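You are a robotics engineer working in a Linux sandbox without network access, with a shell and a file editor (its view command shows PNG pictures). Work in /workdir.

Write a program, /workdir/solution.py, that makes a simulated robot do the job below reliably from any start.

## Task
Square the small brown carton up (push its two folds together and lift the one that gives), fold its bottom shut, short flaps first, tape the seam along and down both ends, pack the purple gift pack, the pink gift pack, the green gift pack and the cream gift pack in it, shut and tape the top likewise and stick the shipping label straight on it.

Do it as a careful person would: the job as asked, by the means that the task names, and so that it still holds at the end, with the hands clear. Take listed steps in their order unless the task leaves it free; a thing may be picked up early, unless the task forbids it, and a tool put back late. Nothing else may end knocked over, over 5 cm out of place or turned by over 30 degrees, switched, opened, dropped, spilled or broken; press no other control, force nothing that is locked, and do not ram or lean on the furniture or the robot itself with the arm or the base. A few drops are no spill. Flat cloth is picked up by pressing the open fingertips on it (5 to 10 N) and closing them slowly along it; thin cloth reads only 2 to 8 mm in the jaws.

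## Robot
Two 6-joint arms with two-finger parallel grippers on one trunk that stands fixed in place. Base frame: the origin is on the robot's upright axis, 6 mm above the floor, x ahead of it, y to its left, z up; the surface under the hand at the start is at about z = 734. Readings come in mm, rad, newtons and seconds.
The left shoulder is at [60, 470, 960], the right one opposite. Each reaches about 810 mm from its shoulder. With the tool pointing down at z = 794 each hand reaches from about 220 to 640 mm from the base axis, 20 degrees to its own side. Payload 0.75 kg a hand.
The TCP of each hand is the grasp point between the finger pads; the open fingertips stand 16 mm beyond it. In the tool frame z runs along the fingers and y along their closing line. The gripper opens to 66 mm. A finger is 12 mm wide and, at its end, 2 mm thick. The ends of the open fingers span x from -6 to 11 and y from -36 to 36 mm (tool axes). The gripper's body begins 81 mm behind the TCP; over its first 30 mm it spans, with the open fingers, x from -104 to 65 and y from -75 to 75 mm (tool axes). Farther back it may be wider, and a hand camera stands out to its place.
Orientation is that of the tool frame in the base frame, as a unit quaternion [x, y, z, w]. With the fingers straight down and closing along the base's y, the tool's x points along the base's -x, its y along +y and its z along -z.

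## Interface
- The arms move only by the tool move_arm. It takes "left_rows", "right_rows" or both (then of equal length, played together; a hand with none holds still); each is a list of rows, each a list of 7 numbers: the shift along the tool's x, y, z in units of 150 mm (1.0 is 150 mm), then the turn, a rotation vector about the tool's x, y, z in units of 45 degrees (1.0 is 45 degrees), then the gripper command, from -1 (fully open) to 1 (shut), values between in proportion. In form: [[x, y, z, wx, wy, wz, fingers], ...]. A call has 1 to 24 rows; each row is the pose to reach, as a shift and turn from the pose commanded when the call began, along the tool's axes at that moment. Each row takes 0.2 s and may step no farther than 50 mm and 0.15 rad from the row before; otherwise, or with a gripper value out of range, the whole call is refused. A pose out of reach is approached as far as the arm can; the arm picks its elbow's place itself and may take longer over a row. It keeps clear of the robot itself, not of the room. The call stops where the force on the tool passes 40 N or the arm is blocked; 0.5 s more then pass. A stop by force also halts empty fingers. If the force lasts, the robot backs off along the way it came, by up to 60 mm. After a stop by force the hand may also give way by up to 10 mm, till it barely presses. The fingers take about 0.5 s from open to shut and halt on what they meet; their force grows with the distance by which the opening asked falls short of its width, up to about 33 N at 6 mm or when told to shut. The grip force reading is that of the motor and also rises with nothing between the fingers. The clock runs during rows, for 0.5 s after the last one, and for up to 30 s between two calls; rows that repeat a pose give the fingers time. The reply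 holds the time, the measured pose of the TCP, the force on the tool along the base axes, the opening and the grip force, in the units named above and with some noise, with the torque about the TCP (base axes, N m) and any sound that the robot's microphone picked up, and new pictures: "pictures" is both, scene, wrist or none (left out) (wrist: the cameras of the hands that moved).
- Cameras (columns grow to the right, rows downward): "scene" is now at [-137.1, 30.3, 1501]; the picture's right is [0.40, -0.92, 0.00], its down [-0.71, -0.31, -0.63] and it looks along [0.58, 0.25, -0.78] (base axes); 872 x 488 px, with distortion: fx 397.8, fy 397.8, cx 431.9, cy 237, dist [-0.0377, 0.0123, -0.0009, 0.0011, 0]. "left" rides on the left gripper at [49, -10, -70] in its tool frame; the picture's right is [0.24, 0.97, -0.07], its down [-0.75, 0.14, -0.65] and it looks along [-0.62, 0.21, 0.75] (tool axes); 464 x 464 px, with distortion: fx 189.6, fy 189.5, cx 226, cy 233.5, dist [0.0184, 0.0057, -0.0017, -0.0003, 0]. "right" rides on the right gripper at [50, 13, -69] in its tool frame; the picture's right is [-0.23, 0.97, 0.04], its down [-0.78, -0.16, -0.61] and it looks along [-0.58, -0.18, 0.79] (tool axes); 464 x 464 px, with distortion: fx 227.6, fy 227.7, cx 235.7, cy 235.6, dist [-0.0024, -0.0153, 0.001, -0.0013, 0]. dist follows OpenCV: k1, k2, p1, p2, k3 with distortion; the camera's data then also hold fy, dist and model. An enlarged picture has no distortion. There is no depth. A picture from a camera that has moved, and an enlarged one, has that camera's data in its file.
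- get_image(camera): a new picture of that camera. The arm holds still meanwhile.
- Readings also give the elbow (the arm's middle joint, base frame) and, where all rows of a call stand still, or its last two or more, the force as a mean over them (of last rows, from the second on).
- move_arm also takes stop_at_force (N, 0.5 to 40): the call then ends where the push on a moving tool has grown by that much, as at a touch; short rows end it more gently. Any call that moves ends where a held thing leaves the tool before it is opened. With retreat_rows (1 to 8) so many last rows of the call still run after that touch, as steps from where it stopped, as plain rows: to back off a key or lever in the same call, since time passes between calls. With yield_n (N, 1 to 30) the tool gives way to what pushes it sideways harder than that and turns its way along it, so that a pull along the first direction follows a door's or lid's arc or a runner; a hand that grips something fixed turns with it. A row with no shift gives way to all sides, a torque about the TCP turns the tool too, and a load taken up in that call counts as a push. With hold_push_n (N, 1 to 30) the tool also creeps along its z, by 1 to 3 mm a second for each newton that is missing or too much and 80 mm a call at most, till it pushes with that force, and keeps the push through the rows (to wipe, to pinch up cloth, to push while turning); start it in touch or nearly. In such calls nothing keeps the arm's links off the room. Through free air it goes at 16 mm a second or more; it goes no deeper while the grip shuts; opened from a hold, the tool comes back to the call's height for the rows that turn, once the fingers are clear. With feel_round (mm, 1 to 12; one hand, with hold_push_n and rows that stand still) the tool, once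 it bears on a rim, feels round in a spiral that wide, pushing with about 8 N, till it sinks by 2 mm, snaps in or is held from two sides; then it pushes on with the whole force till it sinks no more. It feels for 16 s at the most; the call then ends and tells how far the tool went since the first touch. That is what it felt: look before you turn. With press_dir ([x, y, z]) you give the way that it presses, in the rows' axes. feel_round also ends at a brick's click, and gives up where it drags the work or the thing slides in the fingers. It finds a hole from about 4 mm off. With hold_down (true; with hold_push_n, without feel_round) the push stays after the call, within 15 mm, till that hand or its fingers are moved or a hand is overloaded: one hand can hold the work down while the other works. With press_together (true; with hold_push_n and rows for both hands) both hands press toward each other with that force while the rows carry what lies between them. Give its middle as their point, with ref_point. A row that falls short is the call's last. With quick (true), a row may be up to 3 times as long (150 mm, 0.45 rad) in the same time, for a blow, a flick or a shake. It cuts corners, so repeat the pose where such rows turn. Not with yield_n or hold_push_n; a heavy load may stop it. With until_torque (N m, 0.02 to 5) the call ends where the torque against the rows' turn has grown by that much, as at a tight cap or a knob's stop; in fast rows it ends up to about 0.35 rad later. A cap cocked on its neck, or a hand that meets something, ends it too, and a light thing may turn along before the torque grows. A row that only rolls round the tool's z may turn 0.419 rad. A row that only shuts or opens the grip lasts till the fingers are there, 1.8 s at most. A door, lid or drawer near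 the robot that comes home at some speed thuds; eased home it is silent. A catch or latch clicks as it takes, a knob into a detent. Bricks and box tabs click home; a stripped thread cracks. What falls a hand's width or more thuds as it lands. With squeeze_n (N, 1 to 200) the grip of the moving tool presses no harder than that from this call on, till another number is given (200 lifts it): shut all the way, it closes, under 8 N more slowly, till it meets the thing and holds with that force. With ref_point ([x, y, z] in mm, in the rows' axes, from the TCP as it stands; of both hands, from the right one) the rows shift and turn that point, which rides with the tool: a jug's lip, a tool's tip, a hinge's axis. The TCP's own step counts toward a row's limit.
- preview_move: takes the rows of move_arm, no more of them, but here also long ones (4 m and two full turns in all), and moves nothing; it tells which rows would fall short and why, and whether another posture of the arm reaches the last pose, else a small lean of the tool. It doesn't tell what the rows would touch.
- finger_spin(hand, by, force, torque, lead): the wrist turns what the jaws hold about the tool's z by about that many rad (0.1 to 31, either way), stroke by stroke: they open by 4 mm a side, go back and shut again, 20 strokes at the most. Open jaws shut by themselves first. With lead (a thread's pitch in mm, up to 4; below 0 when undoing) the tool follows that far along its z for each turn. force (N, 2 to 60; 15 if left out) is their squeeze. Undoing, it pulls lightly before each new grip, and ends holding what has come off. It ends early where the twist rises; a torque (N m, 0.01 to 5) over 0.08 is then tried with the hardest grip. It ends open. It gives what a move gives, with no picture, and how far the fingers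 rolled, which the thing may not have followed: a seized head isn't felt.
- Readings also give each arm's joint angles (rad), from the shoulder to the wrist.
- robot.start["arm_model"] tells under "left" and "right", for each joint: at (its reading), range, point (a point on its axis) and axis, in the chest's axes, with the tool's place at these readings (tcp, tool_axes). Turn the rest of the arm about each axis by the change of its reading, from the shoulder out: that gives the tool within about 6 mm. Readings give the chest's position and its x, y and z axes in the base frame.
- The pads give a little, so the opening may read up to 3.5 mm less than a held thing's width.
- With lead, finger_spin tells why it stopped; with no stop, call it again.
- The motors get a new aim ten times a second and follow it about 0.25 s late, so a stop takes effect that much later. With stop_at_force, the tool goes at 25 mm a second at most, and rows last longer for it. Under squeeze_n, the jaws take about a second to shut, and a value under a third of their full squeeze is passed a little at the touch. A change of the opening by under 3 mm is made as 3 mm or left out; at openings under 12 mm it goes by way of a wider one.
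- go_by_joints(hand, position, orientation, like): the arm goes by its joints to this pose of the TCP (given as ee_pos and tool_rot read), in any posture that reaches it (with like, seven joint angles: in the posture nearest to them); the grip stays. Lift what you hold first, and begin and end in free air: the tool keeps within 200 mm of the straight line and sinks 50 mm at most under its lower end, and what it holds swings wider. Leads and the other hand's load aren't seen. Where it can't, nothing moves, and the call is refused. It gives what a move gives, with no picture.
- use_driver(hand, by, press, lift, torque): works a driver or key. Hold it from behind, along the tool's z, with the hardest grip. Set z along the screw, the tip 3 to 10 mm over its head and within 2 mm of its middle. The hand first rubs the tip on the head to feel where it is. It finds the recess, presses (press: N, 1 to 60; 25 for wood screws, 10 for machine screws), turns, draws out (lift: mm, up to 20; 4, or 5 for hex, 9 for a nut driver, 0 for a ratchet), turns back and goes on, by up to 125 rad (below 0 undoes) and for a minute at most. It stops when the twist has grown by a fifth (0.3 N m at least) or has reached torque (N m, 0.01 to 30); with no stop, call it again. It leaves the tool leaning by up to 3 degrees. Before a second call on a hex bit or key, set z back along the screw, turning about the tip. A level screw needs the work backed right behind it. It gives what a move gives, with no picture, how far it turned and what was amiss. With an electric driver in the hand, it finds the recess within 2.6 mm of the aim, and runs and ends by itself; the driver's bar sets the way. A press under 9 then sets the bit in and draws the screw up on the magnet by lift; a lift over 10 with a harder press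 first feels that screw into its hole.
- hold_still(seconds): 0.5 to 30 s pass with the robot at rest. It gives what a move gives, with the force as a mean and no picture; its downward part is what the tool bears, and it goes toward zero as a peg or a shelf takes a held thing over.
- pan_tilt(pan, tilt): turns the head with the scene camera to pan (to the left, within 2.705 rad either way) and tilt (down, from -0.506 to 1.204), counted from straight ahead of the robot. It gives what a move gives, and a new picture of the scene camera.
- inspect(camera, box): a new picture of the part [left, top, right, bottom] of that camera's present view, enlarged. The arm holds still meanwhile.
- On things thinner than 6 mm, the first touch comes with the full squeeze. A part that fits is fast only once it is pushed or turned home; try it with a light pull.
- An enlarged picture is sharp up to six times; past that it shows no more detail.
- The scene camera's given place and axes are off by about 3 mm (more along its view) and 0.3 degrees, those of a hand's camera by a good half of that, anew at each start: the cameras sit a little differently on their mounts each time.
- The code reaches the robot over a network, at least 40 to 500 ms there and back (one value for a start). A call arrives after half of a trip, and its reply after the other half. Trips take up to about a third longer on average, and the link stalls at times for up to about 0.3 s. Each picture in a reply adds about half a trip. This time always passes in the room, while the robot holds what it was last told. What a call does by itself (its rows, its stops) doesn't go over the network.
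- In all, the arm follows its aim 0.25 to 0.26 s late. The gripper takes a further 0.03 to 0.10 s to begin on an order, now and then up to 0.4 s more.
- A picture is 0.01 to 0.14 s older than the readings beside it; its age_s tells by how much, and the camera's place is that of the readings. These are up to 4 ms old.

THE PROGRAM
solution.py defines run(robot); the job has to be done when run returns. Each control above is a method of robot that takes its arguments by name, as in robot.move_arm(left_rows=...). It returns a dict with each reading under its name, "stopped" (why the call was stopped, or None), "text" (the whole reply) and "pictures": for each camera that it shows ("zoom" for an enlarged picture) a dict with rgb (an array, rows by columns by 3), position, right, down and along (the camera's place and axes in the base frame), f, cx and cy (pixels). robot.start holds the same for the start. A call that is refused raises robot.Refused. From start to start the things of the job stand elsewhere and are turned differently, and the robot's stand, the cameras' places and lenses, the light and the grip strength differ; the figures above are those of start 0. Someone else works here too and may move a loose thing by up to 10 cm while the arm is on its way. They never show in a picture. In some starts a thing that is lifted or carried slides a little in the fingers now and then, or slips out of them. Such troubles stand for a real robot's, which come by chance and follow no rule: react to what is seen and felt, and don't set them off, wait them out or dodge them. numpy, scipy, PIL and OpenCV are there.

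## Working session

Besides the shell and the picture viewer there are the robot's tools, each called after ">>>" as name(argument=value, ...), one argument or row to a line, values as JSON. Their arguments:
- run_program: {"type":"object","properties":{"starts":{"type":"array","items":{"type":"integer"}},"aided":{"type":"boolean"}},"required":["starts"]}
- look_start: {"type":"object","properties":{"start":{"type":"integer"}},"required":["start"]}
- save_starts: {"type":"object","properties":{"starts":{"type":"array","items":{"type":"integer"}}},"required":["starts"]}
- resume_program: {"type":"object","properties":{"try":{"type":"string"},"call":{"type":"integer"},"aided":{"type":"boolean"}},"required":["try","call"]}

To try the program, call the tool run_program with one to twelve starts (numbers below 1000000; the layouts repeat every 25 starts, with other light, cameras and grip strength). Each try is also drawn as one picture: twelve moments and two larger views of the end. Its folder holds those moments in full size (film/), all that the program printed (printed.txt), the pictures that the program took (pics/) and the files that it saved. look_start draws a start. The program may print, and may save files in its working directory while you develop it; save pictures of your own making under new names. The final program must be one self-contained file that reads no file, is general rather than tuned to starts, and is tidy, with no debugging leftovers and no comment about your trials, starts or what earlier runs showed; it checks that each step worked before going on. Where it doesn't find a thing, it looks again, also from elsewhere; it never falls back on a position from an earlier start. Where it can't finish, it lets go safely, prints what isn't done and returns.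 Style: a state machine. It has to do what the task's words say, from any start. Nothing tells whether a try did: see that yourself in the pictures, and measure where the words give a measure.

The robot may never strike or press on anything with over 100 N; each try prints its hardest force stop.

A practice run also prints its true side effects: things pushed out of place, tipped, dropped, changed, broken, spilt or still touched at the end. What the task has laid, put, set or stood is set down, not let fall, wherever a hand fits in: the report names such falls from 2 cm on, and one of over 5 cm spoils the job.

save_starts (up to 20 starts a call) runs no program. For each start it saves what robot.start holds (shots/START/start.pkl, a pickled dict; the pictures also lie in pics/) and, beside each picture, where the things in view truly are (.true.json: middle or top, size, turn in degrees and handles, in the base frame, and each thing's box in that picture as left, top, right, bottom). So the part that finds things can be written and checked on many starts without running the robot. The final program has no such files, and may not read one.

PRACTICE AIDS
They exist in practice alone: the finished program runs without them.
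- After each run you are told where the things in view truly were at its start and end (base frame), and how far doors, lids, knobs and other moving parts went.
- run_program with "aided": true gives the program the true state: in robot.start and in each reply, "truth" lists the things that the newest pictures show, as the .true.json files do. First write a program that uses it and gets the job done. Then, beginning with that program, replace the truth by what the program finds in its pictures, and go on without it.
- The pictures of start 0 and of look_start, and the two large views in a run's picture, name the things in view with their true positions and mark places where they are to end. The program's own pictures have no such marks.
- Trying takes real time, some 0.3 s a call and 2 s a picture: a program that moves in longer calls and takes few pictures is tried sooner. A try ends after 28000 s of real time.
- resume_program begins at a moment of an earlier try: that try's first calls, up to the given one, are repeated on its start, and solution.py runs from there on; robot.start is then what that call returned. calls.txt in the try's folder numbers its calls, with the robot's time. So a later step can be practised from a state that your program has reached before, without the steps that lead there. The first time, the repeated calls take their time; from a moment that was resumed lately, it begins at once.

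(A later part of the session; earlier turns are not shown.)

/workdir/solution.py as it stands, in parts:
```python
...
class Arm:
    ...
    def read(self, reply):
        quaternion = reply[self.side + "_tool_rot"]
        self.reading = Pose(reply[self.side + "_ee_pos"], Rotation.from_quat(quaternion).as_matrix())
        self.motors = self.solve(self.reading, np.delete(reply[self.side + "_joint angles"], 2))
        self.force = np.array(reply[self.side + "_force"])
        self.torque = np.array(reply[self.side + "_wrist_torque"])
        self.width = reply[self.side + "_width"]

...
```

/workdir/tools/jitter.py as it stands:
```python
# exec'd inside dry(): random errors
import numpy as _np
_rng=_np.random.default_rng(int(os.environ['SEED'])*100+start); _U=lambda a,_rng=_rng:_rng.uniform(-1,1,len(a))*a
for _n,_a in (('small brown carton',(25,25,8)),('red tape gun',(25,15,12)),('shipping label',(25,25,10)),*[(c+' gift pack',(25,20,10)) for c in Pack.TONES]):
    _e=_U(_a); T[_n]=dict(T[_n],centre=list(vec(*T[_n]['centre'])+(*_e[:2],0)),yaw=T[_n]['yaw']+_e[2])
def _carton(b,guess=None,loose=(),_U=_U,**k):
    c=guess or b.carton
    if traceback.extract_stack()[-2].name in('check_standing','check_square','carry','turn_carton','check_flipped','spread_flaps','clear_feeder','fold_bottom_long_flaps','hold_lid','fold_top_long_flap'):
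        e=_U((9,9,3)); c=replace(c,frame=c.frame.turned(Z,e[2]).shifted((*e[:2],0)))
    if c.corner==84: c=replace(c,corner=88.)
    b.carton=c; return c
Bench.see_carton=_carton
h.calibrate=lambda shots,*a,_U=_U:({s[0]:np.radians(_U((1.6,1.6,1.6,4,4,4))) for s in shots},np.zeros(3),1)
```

```bash
cd /workdir && cat src/b_arms.py src/f_bench.py
```

```text
# ---------------------------------------------------------------- arms

class Trouble(Exception):
    """A step did not work."""


class Arm:
    """One arm: its kinematics, the zero errors and the lag of its joints, and its commanded pose."""

    UPPER, FORE, HAND, CROOK = 305.8, 300.0, 199.7, 0.1959
    LOW = vec(-3.05, -1.81, 0.22, -3.05, -1.83, -3.05)
    HIGH = vec(3.05, 1.22, 3.10, 3.05, 2.19, 3.05)
    LAG = vec(0.004, 0.001, 0.001, 0.004, 0.005, 0.004)
    SOFT = vec(0.0, 5.5, 3.0, 15.0, 10.0, 40.0) * 1e-6
    PARKED = vec(0, -0.45, 1.95, 0, 1.64, 0)
    BODY = [box((-35, 20), (-75, 75), (-105, -81)), box((20, 64), (-24, 24), (-105, -67)),
            box((-110, -35), (-22, 22), (-134, -92)), box((-30, 30), (-30, 30), (-228, -105))]
    BODY_POINTS = lattice(BODY)
    FINGER_EDGE = np.array([(13.7, 43.7, -4), (10.1, 33.6, 16), (0.3, 33.1, 16), (-16.3, 37.7, -30)])

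    def __init__(self, side, reply):
        self.side = side
        sign = -1.0 if side == "left" else 1.0
        self.signs = vec(sign, 1, 1, sign, 1, sign)
        self.shoulder = vec(60, -470 * sign, 960)
        self.zero = np.zeros(6)
        self.camera_offset = np.zeros(3)
        self.grip, self.load, self.held = OPEN, 0.0, []
        self.read(reply)
        self.command = self.goal = self.reading
        self.astray = False

    def read(self, reply):
        quaternion = reply[self.side + "_tool_rot"]
        self.reading = Pose(reply[self.side + "_ee_pos"], Rotation.from_quat(quaternion).as_matrix())
        self.motors = self.solve(self.reading, np.delete(reply[self.side + "_joint angles"], 2))
        self.force = np.array(reply[self.side + "_force"])
        self.torque = np.array(reply[self.side + "_wrist_torque"])
        self.width = reply[self.side + "_width"]

    @property
    def joints(self):
        return self.motors + self.zero

    @property
    def pose(self):
        return self.forward(self.joints)

    def chain(self, joints):
        """The frames of the upper arm, the forearm, the wrist and the tool."""
        q = joints * self.signs
        waist = from_rotvec(Z * q[0])
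        upper = Pose(self.shoulder, waist @ from_rotvec(Y * (q[1] + self.CROOK)))
        fore = Pose(upper @ (0, 0, self.UPPER), waist @ from_rotvec(Y * (q[1] + q[2])) @ from_rotvec(Z * q[3]))
        wrist = fore @ Pose((0, 0, self.FORE), from_rotvec(Y * q[4]))
        return upper, fore, wrist, wrist @ Pose((0, 0, self.HAND), from_rotvec(Z * q[5]))

    def forward(self, joints):
        return self.chain(joints)[-1]

    def finger_blocks(self):
        steps = (((-12, 18), 11, 14), ((-34, -12), 19, 34), ((-77, -34), 30, 54))
        inner = self.width / 2 + 1
        return moved(self.pose, [box((-x, x), (k * inner, k * (inner + y)), zs) for zs, x, y in steps for k in (1, -1)])

    def blocks(self):
        """Cuboids that hold the whole arm."""
        upper, fore, _, tool = self.chain(self.joints)
        half = self.width / 2
        hand = [box((-10, 18), (-half - 14, half + 14), (-8, 22)), box((-30, 30), (-half - 36, half + 36), (-81, -8))]
        hand += [solid * np.r_[1 + 6 / np.linalg.norm(solid[:, :3], axis=0), 1] for solid in self.BODY]
        return [*moved(upper, box((-55, 55), (-50, 50), (-130, 345))),
                *moved(fore, box((-42, 42), (-48, 48), (-40, 325))), *moved(tool, hand)]

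    def points(self, width):
        """Points of the hand and of what it holds, in the tool's frame."""
        rims = ((0, 2, 16), (10, 2, 16), (-8, 12, -5), (14, 12, -5), (-17, 22, -30), (20, 22, -30), (0, 36, -60))
        fingers = [(x, side * (width / 2 + y), z) for x, y, z in rims for side in (1, -1)]
        return np.concatenate([self.BODY_POINTS, fingers, *([lattice(self.held)] if self.held else [])])

    def droop(self, joints):
        """How far the joints sag under the arm's weight and its load, and how far friction holds them back."""
        upper, fore, wrist, tool = self.chain(joints)
        axes = np.array([Z, upper.R[:, 1], upper.R[:, 1], fore.R[:, 2], fore.R[:, 1], tool.R[:, 2]])
        origins = np.array([upper.p, upper.p, fore.p, wrist.p, wrist.p, wrist.p])

        def levers(point):
            return np.cross(axes, point - origins)[:, 2] * self.signs * self.SOFT

        own = (4.5 * levers(wrist.p) + 3.6 * levers(tool.p)) * vec(1, 1, 0.8, 0.2, 0.2, 0)
        held = self.load * levers(tool @ (-60, 0, 20))
        return 0.85 * own + held, self.LAG + 0.9 * np.abs(own) + 0.25 * np.abs(held)

    def postures(self, pose):
        """The joint angles for a pose, with the wrist bent either way."""
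        w = pose.p - self.HAND * pose.R[:, 2] - self.shoulder
        a, b = self.UPPER, self.FORE
        bend = math.acos(np.clip((w @ w - a * a - b * b) / (2 * a * b), -1, 1))
        lean = math.atan2(math.hypot(w[0], w[1]), w[2]) - math.atan2(b * math.sin(bend), a + b * math.cos(bend))
        base = [math.atan2(w[1], w[0]), lean - self.CROOK, bend + self.CROOK]
        M = (from_rotvec(Z * base[0]) @ from_rotvec(Y * (lean + bend))).T @ pose.R
        wrist = vec(math.atan2(M[1, 2], M[0, 2]), math.acos(np.clip(M[2, 2], -1, 1)), math.atan2(M[2, 1], -M[2, 0]))
        flipped = wrapped(vec(wrist[0] + math.pi, -wrist[1], wrist[2] + math.pi), 2 * math.pi)
        return [np.r_[base, q] * self.signs for q in (wrist, flipped)]

    def solve(self, pose, near):
        """The joint angles for a pose, in the posture nearest to `near`."""
        both = [near + wrapped(q - near, 2 * math.pi) for q in self.postures(pose)]
        return min(both, key=lambda q: np.abs(q - near).sum())

    def leeway(self, way, joints):
        """How far (rad) the joints stay from their ends, and the wrist from straight, on a way that begins so."""
        track = [joints]
        for pose in between({self: way}, 40.0, 0.15)[self]:
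            track.append(self.solve(pose, track[-1]))
        track = np.array(track) - self.zero
        jerk = np.abs(np.diff(track, axis=0)).max(initial=0.0)
        bend = track[:, 2].min() + self.zero[2] - self.LOW[2] - 0.08
        return min((track - self.LOW).min(), (self.HIGH - track).min(), np.abs(track[:, 4]).min() - 0.15, 1.0 - jerk, bend)

    def commands(self, poses, start=None):
        """Poses to command so that the lagging joints pass through the given ones."""
        q = self.solve(start or self.pose, self.joints)
        lead = self.solve(self.command, self.motors) + self.zero - q
        out = []
        for pose in poses:
            step = self.solve(pose, q) - q
            q = q + step
            sag, lag = self.droop(q)
            full = sag + np.sign(step) * lag
            lead = sag + (lead - sag) * np.exp(-np.abs(step).max() / 0.08)
            span = np.where((full - lead) * step > 0, 0.004, 0.05)
            lead = lead + (full - lead) * (1 - np.exp(-np.abs(step) / span))
            out.append(self.forward(q - self.zero + lead))
        return out

    def rows(self, commands, grips):
        back = self.command.inverse()
        steps = [back @ pose for pose in commands]
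        return [[*(s.p / 150).tolist(), *(rotvec(s.R) / (math.pi / 4)).tolist(), float(g)] for s, g in zip(steps, grips)]

    def halted(self, on_line, commands):
        """Work out what is commanded after a stop."""
        self.command = self.reading
        if on_line and len(commands) > 1:
            along = commands[-1].p - commands[-2].p
            part = (self.reading.p - commands[-1].p) @ along / max(along @ along, 1e-6)
            self.command = commands[-1].shifted(part * along)


def opening(width):
    """The gripper command for this many millimetres."""
    return 1 - width / 33


class Rig:
    """The robot's controls, in terms of poses in the base frame. `obstacles()` gives cuboids to keep clear of."""

    PLATFORM = box((-100, 178), (-800, 800), (780, 833))

    def __init__(self, robot, obstacles):
        self.robot, self.obstacles = robot, obstacles
        self.arms = self.left, self.right = Arm("left", robot.start), Arm("right", robot.start)
        self.heard = ""

    def call(self, name, **arguments):
        try:
            reply = getattr(self.robot, name)(**arguments)
        except self.robot.Refused as refusal:
            raise Trouble(f"the robot refused: {refusal}") from refusal
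        if "left_ee_pos" in reply:
            for arm in self.arms:
                arm.read(reply)
        self.heard += "".join(re.findall("heard:.*", reply["text"]))
        return reply

    def move(self, ways, mm=35.0, rad=0.12, grip=None, onward=False, **options):
        """Move arms through their lists of poses, in step. True if a stop that was asked for ended it.

        With `onward` a way begins at the last goal and not where the arm is, so a push is kept up."""
        ways = {arm: [arm.goal if onward else arm.pose, *(way if isinstance(way, list) else [way])] for arm, way in ways.items()}
        for arm, way in ways.items():
            arm.goal, arm.grip = way[-1], arm.grip if grip is None else grip
        return self.play({arm: arm.commands(track, ways[arm][0]) for arm, track in between(ways, mm, rad).items()}, **options)

    def play(self, commands, ease=None, **options):
        """Send commanded poses as rows, split so that no row and no call is too long. `ease` is the grip at the end."""
        tracks = between({arm: [arm.command, *poses] for arm, poses in commands.items()}, 45.0, 0.14)
        while any(tracks.values()):
            grips = {arm: np.linspace(arm.grip, arm.grip if ease is None else ease, len(track) + 1)[1:25]
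                     for arm, track in tracks.items()}
            rows = {arm.side + "_rows": arm.rows(track[:24], grips[arm]) for arm, track in tracks.items()}
            reply = self.call("move_arm", **rows, **options)
            why = reply["stopped"] or "".join(re.findall(".*out of reach.*", reply["text"]))
            done = int(next(iter(re.findall(r"row (\d+)", why)), 24))
            for arm in self.arms:
                sent = [arm.command, *tracks.get(arm, [])[:done]]
                arm.command, arm.grip = sent[-1], grips.get(arm, [arm.grip])[:done][-1]
                arm.astray |= f"{arm.side} hand out of reach" in reply["text"]
                if reply["stopped"]:
                    arm.halted("row's line" in why, sent)
            if "row's line" in why:
                return True
            if why and not ("left the tool" in why and not any(arm.held for arm in tracks)):
                raise Trouble(why.split(";")[0])
            tracks = {arm: track[done - bool(why):] for arm, track in tracks.items()}
        return False

    def settle(self, goals, within=1.5):
        """Correct what is left between the arms and their goals."""
        for _ in range(2):
            off = {arm: goal for arm, goal in goals.items() if arm.pose.gap(goal)[0] > within}
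            if off:
                self.move(off)

    def fingers(self, arms, grip, **options):
        for arm in arms:
            arm.grip = grip
        self.play({arm: [arm.command] * 3 for arm in arms}, **options)

    def touch(self, arm, by):
        """Go slowly until the tool meets something firm. True if it did."""
        return self.move({arm: arm.pose.shifted(by)}, mm=3.0, stop_at_force=10.0)

    def press(self, arm, newtons):
        """Lean down on what the hand touches."""
        for _ in range(5):
            missing = newtons - arm.force[2]
            if missing > 2:
                self.play({arm: [arm.command.shifted(-Z * min(8, missing / 2) * k / 3) for k in (1, 2, 3)]})

    def clearance(self, arm, poses, obstacles, width):
        """How far the hand stays from each obstacle on its way through the poses."""
        points = arm.points(width)
        return np.min([distances(pose @ points, obstacles) for pose in [poses[0], *between({arm: poses}, 30.0, 0.2)[arm]]], axis=0)

    def travel(self, arm, joints):
        """Go by the joints, on the shortest of a few routes that keeps clear of everything.

        Rows cannot steer a nearly straight wrist, so the arm swings across such stretches."""
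        start = arm.joints
        obstacles = [*self.obstacles(), *(self.right if arm is self.left else self.left).blocks()]

        def drawn_back(q, part):
            return np.r_[q[:3] + part * (arm.PARKED[:3] - q[:3]), q[3:]]

        def room(route):
            return self.clearance(arm, [arm.forward(q) for q in route], obstacles, arm.width)

        wanted = np.minimum(np.minimum(room([start]), room([joints])) - 2, 30)
        routes = []
        for a, b in sorted(itertools.product((0, 0.3, 0.6, 1), repeat=2), key=sum):
            stops = [start, drawn_back(start, a), drawn_back(joints, b), joints]
            route = [q for p, r in zip(stops, stops[1:]) for q in np.linspace(p, r, math.ceil(np.abs(r - p).max() / 0.09) + 1)[1:]]
            routes.append(((room(route or [joints]) - wanted).min(), route))
            if routes[-1][0] >= 0:
                break
        for straight, leg in itertools.groupby(max(routes, key=lambda r: r[0])[1], lambda q: abs(q[4]) < 0.3):
            if straight:
                self.swing(arm, list(leg)[-1])
            else:
                self.play({arm: arm.commands([arm.forward(q) for q in leg])})
        if arm.astray or np.abs(arm.joints - joints).max() > 0.5:
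            self.swing(arm, joints)

    def swing(self, arm, joints):
        """Let the robot take the arm into this posture; after that the commanded pose is known for sure."""
        pose = arm.forward(joints - arm.zero)
        reply = self.call("go_by_joints", hand=arm.side, position=pose.p.tolist(),
                          orientation=Rotation.from_matrix(pose.R).as_quat().tolist(),
                          like=np.insert(joints - arm.zero, 2, 0.0).tolist())
        arm.command, arm.astray = arm.reading if reply["stopped"] else pose, False

    def begin(self, arm, *ways, ample=0.25):
        """Travel to the beginning of the way that suits the arm best, the earlier the better, and give that way.

        Leeway beyond `ample` counts for nothing."""
        options = [(way, q, arm.leeway(way, q), 0.003 * rank + 0.04 * ample * np.abs(q - arm.joints).sum())
                   for rank, way in enumerate(ways) for q in arm.postures(way[0])]
        options = [option for option in options if option[2] > 0]
        if not options:
            raise Trouble(f"the {arm.side} hand does not reach there")
        way, joints, _, _ = max(options, key=lambda option: min(option[2], ample) - option[3])
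        self.travel(arm, joints)
        return way

    def park(self, *arms):
        for arm in arms:
            if arm.astray or np.abs(arm.joints - arm.PARKED).max() > 0.1:
                self.travel(arm, arm.PARKED)


class Bench:
    """What is known of the bench and the things on it. The see_ methods bring it up to date."""

    USUAL_HEIGHT = 738.0
    SIDE_WALL = box((-400, 1000), (600, 700), (600, 1700))

    def __init__(self, eyes):
        self.eyes = eyes
        self.table = self.USUAL_HEIGHT
        self.white = self.base = self.carton = self.gun = self.label = None
        self.packs, self.pack_size = {}, Pack.SIZE

    def pack_blocks(self):
        return [solid for frame in self.packs.values() for solid in moved(frame, Pack.shape(self.pack_size))]

    def neighbours(self):
        """Cuboids for all that stands round the carton."""
        blocks = [Rig.PLATFORM, self.SIDE_WALL, *self.pack_blocks()]
        if self.gun:
            blocks += moved(self.gun, Gun.BULK)
        if self.label:
            back_row = box((self.label.p[0] + 130, 1200), (-900, 900), (600, self.table + 330))
            blocks += [*moved(self.label, Label.FEEDER), back_row]
        return blocks

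    def obstacles(self):
        top = box((100, 1000), (-900, 900), (600, self.table))
        return [top, *self.neighbours(), *(self.carton.blocks() if self.carton else [])]

    def roomiest(self, liked, frames, points):
        """Of the frames, the one nearest to `liked` that keeps these points of it clear of the neighbours."""
        neighbours = self.neighbours()
        return max(frames, key=lambda f: min(12, distances(f @ points, neighbours).min()) - vec(*f.gap(liked)) @ (0.1, 20))

    def see_all(self, measure_table=False):
        self.see_flat_carton(measure_table)
        self.pack_size = np.median([self.see_pack(colour) for colour in Pack.TONES], axis=0)
        self.see_gun()
        self.see_label()

    def see_flat_carton(self, measure_table=False):
        def finder(view):
            places = grid(180, 240, 10) + (420, 90, self.table)
            for _ in range(3):
                base = find_flat_carton(view, self.white, places)[1]
                numbers, share = fit([self.eyes.close(Carton.lying(base, 2).blocks(), 25)], lambda n: Carton.lying(level(*n), 2).blocks(),
                                     (*base.p, base.yaw), (15, 15, 10 if measure_table else 0.1, 5), (10, 7, 4, 2, 1.2))
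                if share > 0.43:
                    return level(*numbers)
                places = places[np.linalg.norm(places - base.p, axis=1) > 30]
            return None

        self.base = self.eyes.seek("flat carton", finder)
        self.carton, self.table = Carton.lying(self.base, 2), self.base.p[2]

    def see_lying_carton(self):
        for reach in (50, 130):
            view = self.eyes.close(Carton.lying(self.base, 25).blocks(), reach)
            base, corner, share = find_lying_carton([view], self.base, reach)
            if share > 0.4:
                self.base, self.carton = base, Carton.lying(base, corner)
                return
        self.see_flat_carton()

    def see_carton(self, guess=None, loose=(), reach=24):
        guess = guess or self.carton
        carton, share = find_carton([self.eyes.close(guess.blocks(), reach)], guess, reach, loose)
        if share < 0.5:
            farther = find_carton([self.eyes.close(guess.blocks(), 120)], guess, 120, loose)
            carton, share = max((carton, share), farther, key=lambda found: found[1])
        if share < 0.4:
            raise Trouble("the carton does not look as it should")
        self.carton = carton
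        return carton

    def pack_in(self, view, colour):
        """The frame and the size of a pack that lies on the bench, or None."""
        places = grid(290, 420, 6) + (490, 230, self.table + self.pack_size[2])
        score, top = find_pack(view.behind(self.carton.blocks()), self.white + Pack.TONES[colour], self.pack_size, places)

        def frame(numbers):
            return level(*numbers[:2], self.table + numbers[5], numbers[2])

        close = self.eyes.close(moved(top, Pack.shape(self.pack_size))).behind(self.carton.blocks()).unprinted(top.p)
        numbers, share = fit([close], lambda n: moved(frame(n), Pack.shape(n[3:] - 2 * Z)),
                             (*top.p[:2], top.yaw, *self.pack_size), (15, 15, 10, 5, 2, 2), (10, 7, 4, 2, 1.2))
        return (frame(numbers), numbers[3:]) if score > 0.1 and share > 0.4 else None

    def see_pack(self, colour):
        self.packs[colour], size = self.eyes.seek(f"{colour} gift pack", lambda view: self.pack_in(view, colour))
        return size

    def see_gun(self):
        def finder(view):
            score, gun = find_gun(view, grid(250, 300, 6) + (480, -330, self.table + Gun.HEIGHT))
            gun, share = slide([self.eyes.close(moved(gun, Gun.BULK))], Gun.SHAPE, gun, (12, 7, 4, 2, 1.2))
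            return gun if score > 0.15 and share > 0.45 else None

        self.gun = self.eyes.seek("tape gun", finder)

    def see_label(self):
        def finder(view):
            score, label = find_label(view, grid(200, 300, 7) + (630, -200, self.table + Label.HEIGHT))
            label, share = slide([self.eyes.close(moved(label, Label.EDGE))], Label.EDGE, label)
            return label if score > 0.3 and share > 0.5 else None

        self.label = self.eyes.seek("shipping label", finder)

    def still_there(self, arm, shape, frame, rise=0.01):
        """Where the hand's own camera sees a thing that should lie at `frame`."""
        found, share = slide([self.eyes.wrist(arm).unprinted(frame.p)], shape, frame, (14, 10, 7, 4, 2, 2), rise)
        if share < 0.35:
            raise Trouble("a thing is no longer where it was")
        return found
```

```bash
cd /workdir && cat src/*.py > solution.py && python3 -c "import ast,sys; ast.parse(open('solution.py').read()); print('ok')" && head -30 solution.py && cat dev/d.py | head -120
```

```text
ok
import collections
import copy
import itertools
import math
import re
from dataclasses import dataclass, replace

import cv2
import numpy as np
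from scipy import ndimage
from scipy.spatial.transform import Rotation

X, Y, Z = np.eye(3)
OPEN, SHUT = -1.0, 1.0
TIP = np.array([2.0, 0.0, 16.0])
CORNERS = np.array([(*corner, 1.0) for corner in itertools.product((-1, 1), repeat=3)])


# ---------------------------------------------------------------- geometry

def vec(*values):
    return np.array(values, float)


def unit(v):
    v = np.asarray(v, float)
    return v / np.linalg.norm(v, axis=-1, keepdims=True)


def cos(degrees):
"""harness for the real program: logs calls, pictures, fits and pickles the job at each state"""
import sys,time,copyreg,traceback; sys.path.insert(0,'/workdir/dev')
import h
from h import *
class Tap:
    def __init__(s,robot,n=0):
        s.r=robot; s.start=robot.start; s.Refused=robot.Refused; s.n=n; s.T={}; s.new={}; s.job=None; s.full=open('full.txt','w',buffering=1); os.makedirs('my',exist_ok=True); s.peak=0; s.pics=True
    def __reduce__(s): return (int,())
    def __getattr__(s,name):
        def f(**k):
            fr=[x for x in traceback.extract_stack() if x.filename.endswith('g_job.py')]
            r=getattr(s.r,name)(**k); s.n+=1; arms=s.job.rig.arms
            if 'left_ee_pos' in r:
                for a in arms: a.read(r); s.peak=max(s.peak,np.linalg.norm(a.force))
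            if r.get('pictures'): s.new={t['name']:t for t in r.get('truth') or []}; s.T.update(s.new)
            for n,c in r.get('pictures',{}).items() if s.pics else ():
                Image.fromarray(c['rgb']).save(f'my/{s.n:03d}_{n}.png',compress_level=1)
                json.dump({**{a:(b.tolist() if hasattr(b,'tolist') else b) for a,b in c.items() if a!='rgb'},'shift':s.job.eyes.shift.tolist(),'state':getattr(s.job.state,'__name__',''),'arms':{a.side:dict(p=a.reading.p.tolist(),R=a.reading.R.tolist(),q=a.joints.tolist(),w=a.width,off=a.camera_offset.tolist()) for a in arms},'truth':s.new},open(f'my/{s.n:03d}_{n}.json','w'))
            print(f"#{s.n} L{fr[-1].lineno if fr else 0} {name}",*[f"{a.side[0]} p{I(a.pose.p)} F{I(a.force)} w{a.width} q{I(np.degrees(a.joints))}" for a in arms if a.side+'_rows' in k or k.get('hand')==a.side],file=s.full)
            if name not in('inspect','get_image'):
                ex=[l[:160] for l in r['text'].split('\n') if not l.startswith(('time_s','left_','right_','chest','head pan','left joints allow','right joints allow','stops so far'))]
                if ex:
                    print('   !!',ex,file=s.full); ex=[l for l in ex if 'as much as was asked' not in l and not re.fullmatch('heard:( rip,?| snap,?)+',l)]
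                    if ex: print(f'   #{s.n} L{fr[-1].lineno if fr else 0} !!',*[re.sub(r'\(the readings.*|; the commanded.*|, approached as far as the arm can','',l) for l in ex])
            if name=='go_by_joints': print(f'   #{s.n} swing')
            return r
        return f
NOTE=[]
def watch(tap):
    def wrap(name,fmt):
        f=getattr(h,name); f=getattr(f,'inner',f)
        def g(*a,**k):
            r=f(*a,**k)
            try: NOTE.append(f'#{tap.n}'+fmt(r,*a))
            except Exception as e: NOTE.append(f'#{tap.n}{name}?{type(e).__name__}')
            return r
        g.inner=f; setattr(h,name,g)
    def near(F):
        c=[(np.linalg.norm(F@o-vec(*t['centre'])),F@o-t['centre']) for n,t in tap.new.items() if 'centre' in t and 'goal' not in n for o in [vec(-37,-10,0) if 'gun' in n else vec(0,0,-t['size'][2]/2) if 'pack' in n else vec(0,0,0)]]
        c=[x for x in c if x[0]<60]
        return I(min(c,key=lambda x:x[0])[1]) if c else ''
    def cart(r,*a):
        o=f'C{r[1]:.2f} '+cstr(r[0])
        if 'small brown carton' in tap.new:
            t=truecarton(tap.new,r[0]); e=np.abs(np.r_[r[0].frame.p-t.frame.p,2*wrapped(r[0].frame.yaw-t.frame.yaw),r[0].corner-t.corner,(vec(*r[0].upper)-t.upper)*.7])
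            o=f'C{r[1]:.2f}'+(I(r[0].upper) if a[3] else '')+(f'th{t.corner:.0f}' if abs(t.corner-90)>4 else '')+(' ERR '+cstr(r[0],t) if e.max()>9 else '')
        return o
    def held(r,views,shape,frame,pivot,*a):
        d=frame.inverse()@r[0]; o=f'H{r[1]:.2f}{I(d@pivot-pivot)}{I(np.degrees(rotvec(d.R)))}'
        if len(shape)>1 and 'red tape gun' in tap.new: o+='rollerErr'+I(r[0]@Gun.ROLLER-truegun(tap.new['red tape gun'],r[0])@(Gun.ROLLER+(37,10,0)))
        return o+(near(r[0]) if len(shape)==1 else '')
    wrap('find_tape',lambda r,*a:'T'+''.join('.<>#'[a+2*b] for a,b in r).replace('#####','='))
    wrap('label_stands_out',lambda r,*a:f'X{r:.2f}'); wrap('find_stuck_label',lambda r,v,p:f'X{r[1]:.2f}{I((p.inverse()@r[0]).p)}yaw{(p.inverse()@r[0]).yaw:.1f}')
    wrap('find_carton',cart); wrap('find_held',held)
    wrap('slide',lambda r,*a:f'S{r[1]:.2f}'+near(r[0]))
    wrap('find_lying_carton',lambda r,*a:f'Ly{r[2]:.2f} th{r[1]:.0f}'+near(r[0]))
    wrap('calibrate',lambda r,*a:f'cal{r[2]:.2f} '+' '.join(str(np.degrees(z)).replace('  ',' ') for z in r[0].values())+I(r[1]))
    for n in('find_flat_carton','find_pack','find_gun','find_label'): wrap(n,lambda r,*a,n=n:f'{n[5]}{r[0]:.2f}')
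def states(run):
    Job.check_bottom_short_flaps=Job.fold_top_flaps=Job.survey
    return pickle.load(open(sorted(glob.glob(f'/workdir/runs/{run}*/job.pkl'))[0],'rb'))
def main(resume=None,until=None,hook=None):
    def run(robot):
        sys.stdout=open('out.txt','w',buffering=1); tap=Tap(robot,resume[1] if resume else 0); log={}
        if resume:
            log={k:v for k,v in states(resume[0]).items() if k<=tap.n}; job=pickle.loads(log[tap.n]); job.rig.robot=tap
        else: job=Job(tap)
        tap.job=job; watch(tap)
        try:
            if hook: hook(job)
            while True:
                w=job.eyes.wide
                if w: job.eyes.wide=copy.copy(w); job.eyes.wide.tones=None
                log[tap.n]=pickle.dumps(job); job.eyes.wide=w; pickle.dump(log,open('job.pkl','wb'))
                if not job.state or job.state.__name__==until or sum(job.failures.values())>getattr(job,'most',6): break
                n,name,t0=tap.n,job.state.__name__,time.process_time(); tap.peak=0; NOTE.clear()
                try: job.step()
                finally: print(f'@{n} {name} F{tap.peak:.0f} {time.process_time()-t0:.0f}s',*NOTE)
            print(f'@{tap.n} END',job.to_do[:1])
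        except Exception: print(traceback.format_exc()[-900:])
    return run
def wristview(p):
    """the view that Eyes.wrist gave for a logged picture"""
    c=loadpic(p); side=p[:-4].split('_')[-1]; A=c['arms'][side]; arm=Arm(side,pickle.load(open('/workdir/shots/0/start.pkl','rb'))); arm.motors=np.array(A['q']); arm.width=A['w']
    return View(c,arm.pose@Pose(A['off'])@Pose(A['p'],A['R']).inverse(),arm.finger_blocks()),c,arm
```

>>> run_program(
  starts=[4],
)

```text
start 4: the program ran to its end; ended at 1062 s after 557 calls; force stops 0; side effects: none; picture: runs/105_start4/film.png
truly, at the start (base frame, mm): small brown carton middle [349.0, 58.0, 746.0], turned -74.0 degrees; purple gift pack middle [294.0, 342.0, 760.0], turned -81.0 degrees; small brown carton inside top [306.0, 46.0, 833.0], turned -74.0 degrees; pink gift pack middle [384.0, 307.0, 760.0], turned -93.0 degrees; green gift pack middle [513.0, 172.0, 760.0], turned -79.0 degrees; cream gift pack middle [592.0, 333.0, 760.0], turned -57.0 degrees; shipping label middle [596.0, -272.0, 819.0], turned -73.0 degrees; small brown carton front bottom flap middle [259.0, 32.0, 746.0], turned to 0.0 degrees (shut 90.0, open 0.0); small brown carton left bottom flap middle [253.0, 67.0, 753.0], turned to 0.0 degrees (shut 90.0, open 0.0); small brown carton back bottom flap middle [306.0, -131.0, 756.0], turned to 0.0 degrees (shut 90.0, open 0.0); small brown carton left wall middle [339.0, 92.0, 753.0], turned to 2.0 degrees (shut 90.0, open 0.0); small brown carton back wall middle [396.0, -105.0, 756.0], turned to 178.0 degrees (shut 90.0, open 0.0); small brown carton front top flap middle [439.0, 84.0, 746.0], turned to 0.0 degrees (shut 90.0, open 0.0); small brown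 carton left top flap middle [425.0, 117.0, 753.0], turned to 0.0 degrees (shut 90.0, open 0.0); small brown carton back top flap middle [486.0, -79.0, 756.0], turned to 0.0 degrees (shut 90.0, open 0.0); red tape gun middle [354.0, -353.0, 773.0], turned 61.0 degrees
truly, at the end (base frame, mm): small brown carton middle [397.0, -4.0, 796.0], turned -175.0 degrees; purple gift pack middle [328.0, 78.0, 768.0], turned -86.0 degrees; pink gift pack middle [390.0, 83.0, 764.0], turned 93.0 degrees; green gift pack middle [318.0, 76.0, 800.0], turned 95.0 degrees; cream gift pack middle [381.0, 76.0, 797.0], turned -87.0 degrees; shipping label middle [593.0, -274.0, 819.0], turned -75.0 degrees; red tape gun middle [355.0, -341.0, 773.0], turned 58.0 degrees; white liner pad middle [401.0, -710.0, 758.0], turned -90.0 degrees; small brown carton back wall middle [383.0, 170.0, 796.0], turned to 89.9 degrees (shut 90.0, open 0.0); small brown carton back top flap middle [387.0, 126.0, 847.0], turned to 90.3 degrees (shut 90.0, open 0.0)
truly, parts that move: small brown carton front bottom flap turns from 90 (shut) to 0 (open) degrees: 0 at the start, -0.1 to 90.3 on the way, 90 at the end; small brown carton left bottom flap turns from 90 (shut) to 0 (open) degrees: 0 at the start, -1 to 162.5 on the way, 89.7 at the end; small brown carton back bottom flap turns from 90 (shut) to 0 (open) degrees: 0 at the start, 0 to 90.3 on the way, 90 at the end; small brown carton left wall turns from 90 (shut) to 0 (open) degrees: 2 at the start, 2 to 135 on the way, 90.1 at the end; small brown carton back wall turns from 90 (shut) to 0 (open) degrees: 178 at the start, 45 to 178 on the way, 89.9 at the end; small brown carton front top flap turns from 90 (shut) to 0 (open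) degrees: 0 at the start, -33.5 to 90.3 on the way, 90.2 at the end; small brown carton left top flap turns from 90 (shut) to 0 (open) degrees: 0 at the start, 0 to 159.5 on the way, 90 at the end; small brown carton back top flap turns from 90 (shut) to 0 (open) degrees: 0 at the start, -32.4 to 90.3 on the way, 90.3 at the end
stick_label: the robot refused: it found no way there; nothing moved
stick_label: the robot refused: it found no way there; nothing moved
stick_label: the robot refused: it found no way there; nothing moved
stick_label: the robot refused: it found no way there; nothing moved
stick_label: the robot refused: it found no way there; nothing moved
Not done: stick the label on.
```

```bash
cd /workdir && tail -50 runs/105_start4/calls.txt | cut -c1-260; ls runs/105_start4/pics | tail -20
```

```text
503 975.0 s inspect
504 975.6 s inspect
505 975.9 s inspect
506 977.5 s move_arm
507 983.0 s move_arm
508 984.7 s move_arm
509 984.8 s get_image
510 990.2 s move_arm
511 992.0 s move_arm
512 992.0 s inspect
513 993.8 s move_arm
514 997.2 s move_arm
515 1001.0 s move_arm
516 1001.1 s inspect
517 1002.2 s move_arm
518 1006.4 s move_arm
519 1007.2 s move_arm
520 1008.5 s move_arm
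521 1011.1 s move_arm
522 1015.1 s move_arm
523 1015.1 s inspect
524 1015.4 s get_image
525 1015.5 s inspect
526 1017.2 s move_arm
527 1022.6 s move_arm
528 1023.4 s move_arm
529 1023.4 s get_image
530 1025.2 s move_arm
531 1026.0 s move_arm
532 1026.7 s move_arm
533 1028.1 s move_arm
534 1030.1 s move_arm
535 1035.5 s move_arm
536 1035.5 s inspect
537 1035.6 s inspect
538 1039.6 s move_arm
539 1041.0 s move_arm
540 1041.1 s inspect
541 1042.7 s move_arm
542 1042.7 s inspect
543 1044.8 s move_arm
544 1044.8 s inspect
545 1046.2 s move_arm
546 1046.3 s inspect
547 1049.5 s move_arm
548 1052.1 s move_arm
549 1053.5 s move_arm
550 1055.5 s move_arm
551 1060.8 s move_arm
552 1062.0 s move_arm
570_zoom.json
570_zoom.png
571_scene.json
571_scene.png
572_zoom.json
572_zoom.png
576_right.json
576_right.png
583_zoom.json
583_zoom.png
584_zoom.json
584_zoom.png
588_zoom.json
588_zoom.png
591_zoom.json
591_zoom.png
594_zoom.json
594_zoom.png
597_zoom.json
597_zoom.png
```

View /workdir/runs/105_start4/film.png

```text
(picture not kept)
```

```bash
cd /workdir && cat tools/dry2.py | head -80; cat tools/dryall.sh tools/dryjit.sh; cat dev/x1.py | head -40
```

```text
"""kinematic dry run of the whole job on saved layouts, with perception replaced by expectations"""
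import sys,tempfile; sys.path.insert(0,'/workdir/dev'); from d import *
def dry(start):
    st=pickle.load(open(f'/workdir/shots/{start}/start.pkl','rb')); T={}
    for f in glob.glob(f'/workdir/runs/*_start{start}/my/00*scene.json')[-1:]: T.update(json.load(open(f)).get('truth',{}))
    for j in (0,25,50):
        for f in glob.glob(f'/workdir/shots/{start%25+j}/pics/*.true.json'): T.update({t['name']:t for t in json.load(open(f))['things']})
    T.setdefault('red tape gun',dict(centre=[450,-420,0],yaw=0)); z=T['small brown carton']['foot_top_z'][0]; out=[]; worst={}
    class Fake:
        Refused=KeyError; start=st; n=0
        def __init__(s): s.a={k:Arm(k,st) for k in('left','right')}
        def rep(s):
            s.n+=1; r=dict(stopped=None,text='time_s',pictures={k:st['pictures'].get(k,st['pictures']['scene']) for k in('scene','zoom','left','right')})
            for k,a in s.a.items(): r.update({k+'_ee_pos':a.command.p,k+'_tool_rot':Rotation.from_matrix(a.command.R).as_quat(),k+'_joint angles':np.insert(a.motors,2,0),k+'_force':[0,30 if k=='left' else -30,19] if getattr(job.state,'__name__','')!='open_carton' else [0,-12 if (job.bench.base.inverse()@(a.forward(a.motors+getattr(job,k).zero)@TIP))[1]>-280 else -5,19],k+'_width':a.width,k+'_wrist_torque':[0,0,0]})
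            return r
        def move_arm(s,**k):
            name=getattr(job.state,'__name__','')
            for n,a in s.a.items():
                c=a.command; real=getattr(job,n)
                for row in k.get(n+'_rows',[]):
                    a.command=c@Pose(np.array(row[:3])*150,from_rotvec(np.array(row[3:6])*math.pi/4)); q=a.solve(a.command,a.motors)
                    if min((q-a.LOW).min(),(a.HIGH-q).min())<0 or np.abs(q-a.motors).max()>1.2: worst[name,n[0],'limit']=I(np.degrees(q))
                    a.motors=q; a.width=max({'stand_carton':8,'take_gun':22,'put_gun_back':22,'lay_tape':22+2*(abs((job.bench.carton.seam.inverse()@a.command@job.gun_grip.inverse()@Gun.ROLLER)[0])<109 if name=='lay_tape' else 0),'pack_gift':job.bench.pack_size[1],'clear_packs':job.bench.pack_size[1],'square_carton':3,'turn_carton':3,'spread_flaps':3}.get(name,0),33-33*row[6])
                    b=job.bench; obs={'plat':[Rig.PLATFORM],'pack':b.pack_blocks() if 'pack' not in name else [],'gun':moved(b.gun,Gun.BULK) if b.gun and 'gun' not in name else [],'feed':moved(b.label,Label.FEEDER) if b.label else [],'carton':b.carton.blocks() if name in('take_gun','put_gun_back','take_label','check_tape') and n=='right' or name=='pack_gift' and a.command.gap(b.carton.frame)[0]>100 else []}
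                    P=a.command@real.points(a.width)
                    if real.load and a.command.p[2]>z+75: worst['gz',name[:3],'']=max(round(abs(a.command.R[2,2]),2),worst.get(('gz',name[:3],''),0))
                    for o,bl in obs.items():
                        d=distances(P,bl).min() if bl else 99
                        if d<8: o+=str([x.lineno for x in traceback.extract_stack() if x.name==name][:1]); worst[name,n[0],o]=min(round(d),worst.get((name,n[0],o),99))
                    if 'stop_at_force' in k and (a.forward(a.motors+real.zero)@TIP)[2]<z: r=s.rep(); r['stopped']="in row 5 row's line"; return r
            r=s.rep(); r['text']='heard: rip' if name=='lay_tape' else ''; return r
        def go_by_joints(s,hand,position,orientation,like=None):
            worst[getattr(job.state,'__name__',''),hand[0],'swing']=''; a=s.a[hand]; a.command=Pose(position,Rotation.from_quat(orientation).as_matrix()); a.motors=a.solve(a.command,np.delete(like,2)); return s.rep()
        def __getattr__(s,n): return lambda **k:s.rep()
    Arm.droop=lambda s,q:(np.zeros(6),np.zeros(6))
    def flat(b,measure_table=0): t=T['small brown carton']; b.base=T.get('moved') or level(*t['centre'][:2],z,t['yaw']+90); b.table=z; b.carton=Carton.lying(b.base,2)
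    def lying(b): b.carton=Carton.lying(b.base,20)
    def carton(b,guess=None,loose=(),**k): b.carton=replace(guess,upper=(90,)*4) if guess and guess.upper[2]==70 else guess or b.carton; return b.carton
    def pack(b,c): t=T[c+' gift pack']; b.packs[c]=b.packs.get(c) or level(*t['centre'][:2],z+t['size'][2],t['yaw']); return t['size']
    def gun(b): t=T['red tape gun']; b.gun=level(*t['centre'][:2],z+29,t['yaw'])@Pose((37,10,0))
    def label(b): t=T['shipping label']; b.label=level(*t['centre'],t['yaw']+90)
    Bench.see_flat_carton,Bench.see_lying_carton,Bench.see_carton,Bench.see_pack,Bench.see_gun,Bench.see_label=flat,lying,carton,pack,gun,label
    h.find_carton=lambda v,g,*a:(g,len(g.tape)); h.label_stands_out=lambda *a:0; h.find_stuck_label=lambda v,p:(p,1); h.find_tape=lambda v,f,p:np.ones((3,2),bool); View.unprinted=lambda v,p:v; h.slide=lambda v,s,f,*a:(f,1); h.find_held=lambda v,s,f,*a:(f,1); h.calibrate=lambda *a:({},np.zeros(3),1); h.camera_offset=lambda *a:np.zeros(3)
    exec(os.environ.get('DRY',''),globals(),locals())
    if os.path.exists('/workdir/tools/drymore.py'): exec(open('/workdir/tools/drymore.py').read(),globals(),locals())
    f=Fake(); job=Job(f); job.TRIES=1; job.run()
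    print(start,f.n,*[f'{a}/{b}/{c}:{v}' for (a,b,c),v in worst.items()],flush=True)
for k in sys.argv[1:] or range(12): dry(int(k))
#!/bin/bash
cd /workdir; export OMP_NUM_THREADS=1 OPENBLAS_NUM_THREADS=1
(python3 tools/dry2.py 0 1 2 3 4 5 > /tmp/d1.txt 2>&1 & python3 tools/dry2.py 6 7 8 9 10 11 > /tmp/d2.txt 2>&1; wait); cat /tmp/d1.txt /tmp/d2.txt | sed -E 's/ [a-z_]+\/[lr]\/swing:| gz[^ ]*//g'
#!/bin/bash
# dryjit.sh seedA seedB
cd /workdir; export OMP_NUM_THREADS=1 OPENBLAS_NUM_THREADS=1
(SEED=$1 python3 tools/dry2.py > /tmp/j1.txt 2>&1 & SEED=$2 python3 tools/dry2.py > /tmp/j2.txt 2>&1; wait); cat /tmp/j1.txt /tmp/j2.txt | grep -v '^Not done' | sed -E 's/ [a-z_]+\/[lr]\/(swing:|(gun|pack|plat|feed|carton)[^ ]*)| gz[^ ]*| at\/[^ ]*//g' | grep -vE '^[0-9]+ [0-9]+$' | cut -c1-260
from d import *
def spy(job,names=('move',),fitit=True):
    """picture and truth after each move"""
    import h
    for name in names:
        f=getattr(Rig,name); f=getattr(f,'inner',f)
        def g(rig,*a,f=f,**k):
            r=f(rig,*a,**k); c=job.bench.carton; v=job.eyes.close(c.blocks()); tap=rig.robot
            if 'small brown carton' in tap.new:
                t=truecarton(tap.new,c); L=[x.lineno for x in traceback.extract_stack() if x.filename.endswith('g_job.py')][-1:]
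                print(f'  #{tap.n} L{L} true',cstr(t),'walls' if any(n.endswith('wall') and 'brown' in n for n in tap.new) else '',*[f"{x.side[0]}{I(x.pose.p)}F{I(x.force)}T{x.torque[2]:.2f} h{heading(x.pose.R[:,0]):.0f}" for x in rig.arms])
            return r
        g.inner=f; setattr(Rig,name,g)
def split(job):
    f=Rig.move
    def g(rig,ways,**k):
        n=max(len(w) if isinstance(w,list) else 1 for w in ways.values())
        if n==1: return f(rig,ways,**k)
        for i in range(0,n,1 if n<8 else 2): f(rig,{a:w[i:i+(1 if n<8 else 2)] for a,w in ways.items()},**{**k,'onward':i>0 or k.get('onward',False)})
    Rig.move=g
def f(job): spy(job); split(job); job.most=0
def g(job): spy(job); job.most=0
```

```bash
cd /workdir && cat tools/drymore.py; export OMP_NUM_THREADS=1; DRY='
sw=Rig.swing
def sw2(rig,arm,j,sw=getattr(sw,"inner",sw)):
    fr=[x.name for x in traceback.extract_stack() if x.filename.endswith("g_job.py")]
    print("  swing",fr[2:],arm.side[0],I(np.degrees(arm.joints)),I(np.degrees(j)),I(arm.pose.p),I(arm.forward(j).p)); sw(rig,arm,j)
sw2.inner=getattr(sw,"inner",sw); Rig.swing=sw2
' python3 tools/dry2.py 4 0 2>&1 | cut -c1-250
```

```text
if not hasattr(Rig,'begin0'):
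    Rig.begin0=Rig.begin
    def _b(s,arm,*ways,**k):
        try: return s.begin0(arm,*ways,**k)
        except Trouble:
            o=[]
            for way in ways:
                for q in arm.postures(way[0]):
                    tr=[q]
                    for p in between({arm:way},40.,.15)[arm]: tr.append(arm.solve(p,tr[-1]))
                    o.append((arm.leeway(way,q),way,q,np.degrees(tr)))
            l,way,q,tr=max(o,key=lambda x:x[0])
            print('  NOREACH',traceback.extract_stack()[-2].name,arm.side,f'{l:.2f}',I(tr.min(0)),I(tr.max(0)),'d',I([np.linalg.norm(p@(0,0,-200)-arm.shoulder) for p in way]))
            s.travel(arm,q); return way
    Rig.begin=_b
if not hasattr(Bench,'room0'): Bench.room0=Bench.roomiest
def _r(b,liked,frames,points,T=T,worst=worst):
    f=b.room0(liked,frames,points); worst['at',I([*f.p[:2],f.yaw]),'']=round(distances(f@points,b.neighbours()).min()); return f
Bench.roomiest=_r
if not hasattr(Job,'drag0'): Job.drag0=Job.drag
def _d(j,frame,there,*a,T=T): j.drag0(frame,there,*a); T['moved']=there
Job.drag=_d
if not hasattr(Job,'stick0'): Job.stick0=Job.stick_label
def stick_label(j,worst=worst): worst['lab',I([math.degrees(math.asin(-j.way_back[0].R[2,2])),heading(j.label_grip.R[:,2]),j.label_grip.R[2,1]]),'']=''; return j.stick0()
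Job.stick_label=stick_label
if 'SEED' in os.environ: exec(open('/workdir/tools/jitter.py').read(),globals(),locals())
  swing ['take_gun', 'grasp_gun'] r [5,-10,122,-91,21,-31] [7,-2,127,-137,-16,-46] [522,-503,1084] [480,-381,947]
  swing ['put_gun_back', 'lay_gun_down'] r [66,-41,139,19,-6,-34] [60,-37,136,4,-14,-36] [204,-158,1179] [247,-158,1206]
  swing ['check_gun_back'] r [7,-8,125,-132,-18,-43] [5,-13,121,-92,16,-30] [488,-373,1005] [522,-488,1119]
  swing ['flip_carton'] l [8,5,97,-42,18,-29] [12,17,91,-59,-13,-40] [616,430,1110] [664,307,1098]
  swing ['flip_carton'] r [16,-8,128,-15,22,-52] [23,2,136,-23,-14,-78] [451,-381,957] [450,-282,923]
  swing ['check_flipped'] l [11,15,92,-62,-19,69] [8,2,98,-42,17,47] [649,295,1117] [606,437,1126]
  swing ['check_flipped'] r [30,-3,138,-24,-18,53] [22,-9,131,-17,12,39] [422,-233,956] [448,-329,971]
  swing ['take_gun', 'grasp_gun'] r [5,-10,122,-91,21,-31] [7,-2,127,-137,-16,-46] [522,-503,1084] [480,-381,947]
  swing ['check_gun_back'] r [7,-8,125,-132,-18,-43] [5,-13,121,-92,16,-30] [488,-373,1005] [522,-488,1119]
  swing ['stick_label'] r [42,3,101,80,19,-1] [61,16,96,114,-13,-1] [420,-53,1127] [384,26,1031]
  swing ['stick_label'] r [71,15,115,68,-18,51] [51,4,114,49,13,37] [287,9,943] [348,-55,1002]
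4 393 at/[350,110,4]/:2 at/[400,470,90]/:15 at/[380,100,0]/:2 at/[500,490,90]/:8 at/[390,110,0]/:12 open_carton/r/gun[235]:2 open_carton/r/gun[238]:4 take_gun/r/swing: gz/tak/:0.59 gz/lay/:0.03 put_gun_back/r/swing: gz/put/:0.66 check_gun_back/r/swin
  swing ['take_gun', 'grasp_gun'] r [9,-5,116,-91,20,-25] [14,5,118,-137,-17,-38] [553,-458,1091] [509,-317,946]
  swing ['put_gun_back', 'lay_gun_down'] r [66,-41,141,14,-8,-29] [60,-37,137,-2,-17,-31] [204,-158,1169] [241,-159,1207]
  swing ['check_gun_back'] r [13,0,116,-133,-19,-35] [9,-8,115,-92,16,-25] [516,-313,1003] [552,-445,1123]
  swing ['flip_carton'] l [8,6,97,-42,18,-29] [12,18,90,-59,-12,-41] [618,430,1106] [665,307,1091]
  swing ['flip_carton'] r [16,-6,129,-15,19,-55] [24,4,136,-23,-17,-80] [456,-373,947] [449,-275,913]
  swing ['check_flipped'] l [12,14,96,-62,-18,67] [8,3,100,-45,13,49] [637,296,1097] [609,419,1112]
  swing ['check_flipped'] r [33,-2,141,-20,-22,51] [23,-9,132,-14,14,35] [401,-220,943] [436,-325,961]
  swing ['take_gun', 'grasp_gun'] r [9,-5,116,-91,20,-25] [14,5,118,-137,-17,-38] [553,-458,1091] [509,-317,946]
  swing ['check_gun_back'] r [13,0,116,-133,-19,-35] [9,-8,115,-92,16,-25] [516,-313,1003] [552,-445,1123]
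  swing ['stick_label'] r [32,5,84,53,18,-5] [45,17,73,75,-12,-7] [520,-122,1228] [541,-46,1242]
  swing ['stick_label'] r [56,18,86,80,-19,7] [38,4,94,55,17,5] [465,12,1121] [473,-87,1152]
0 374 at/[350,130,-4]/:7 open_carton/l/pack[231]:7 open_carton/l/pack[234]:7 open_carton/r/gun[235]:5 open_carton/r/gun[238]:4 take_gun/r/swing: gz/tak/:0.59 gz/lay/:0.03 put_gun_back/r/swing: gz/put/:0.71 check_gun_back/r/swing: at/[365,-5,65]/:16 f
```

```bash
cd /workdir && for r in runs/09[5-9]_* runs/10[0-4]_*; do [ -f $r/out.txt ] && awk -v r=$r '/swing/{s=s" "$1} /^@/{ if ($2 ~ /label/ && s!="") print r,$1,$2,s; s=""}' $r/out.txt; done; grep -h "refused" runs/*/out.txt | sort | uniq -c; export OMP_NUM_THREADS=1; tools/dryall.sh | grep -oE '^[0-9]+ |lab/[^ ]*' | paste - - 
```

```text
runs/104_start1 @477 take_label  #482
runs/104_start1 @490 stick_label  #501
runs/104_start4 @541 stick_label  #544 #554
      1 put_gun_back: the robot refused: it found no way there; nothing moved
0 	lab/[19,-15,1]/:
1 	lab/[20,0,1]/:
2 	lab/[20,0,1]/:
3 	lab/[20,0,1]/:
4 	lab/[17,30,1]/:
5 	lab/[20,0,1]/:
6 	lab/[20,0,-1]/:
7 	lab/[20,0,1]/:
8 	lab/[20,0,1]/:
9 	lab/[20,0,1]/:
10 	lab/[35,0,1]/:
11 	lab/[20,0,1]/:
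```

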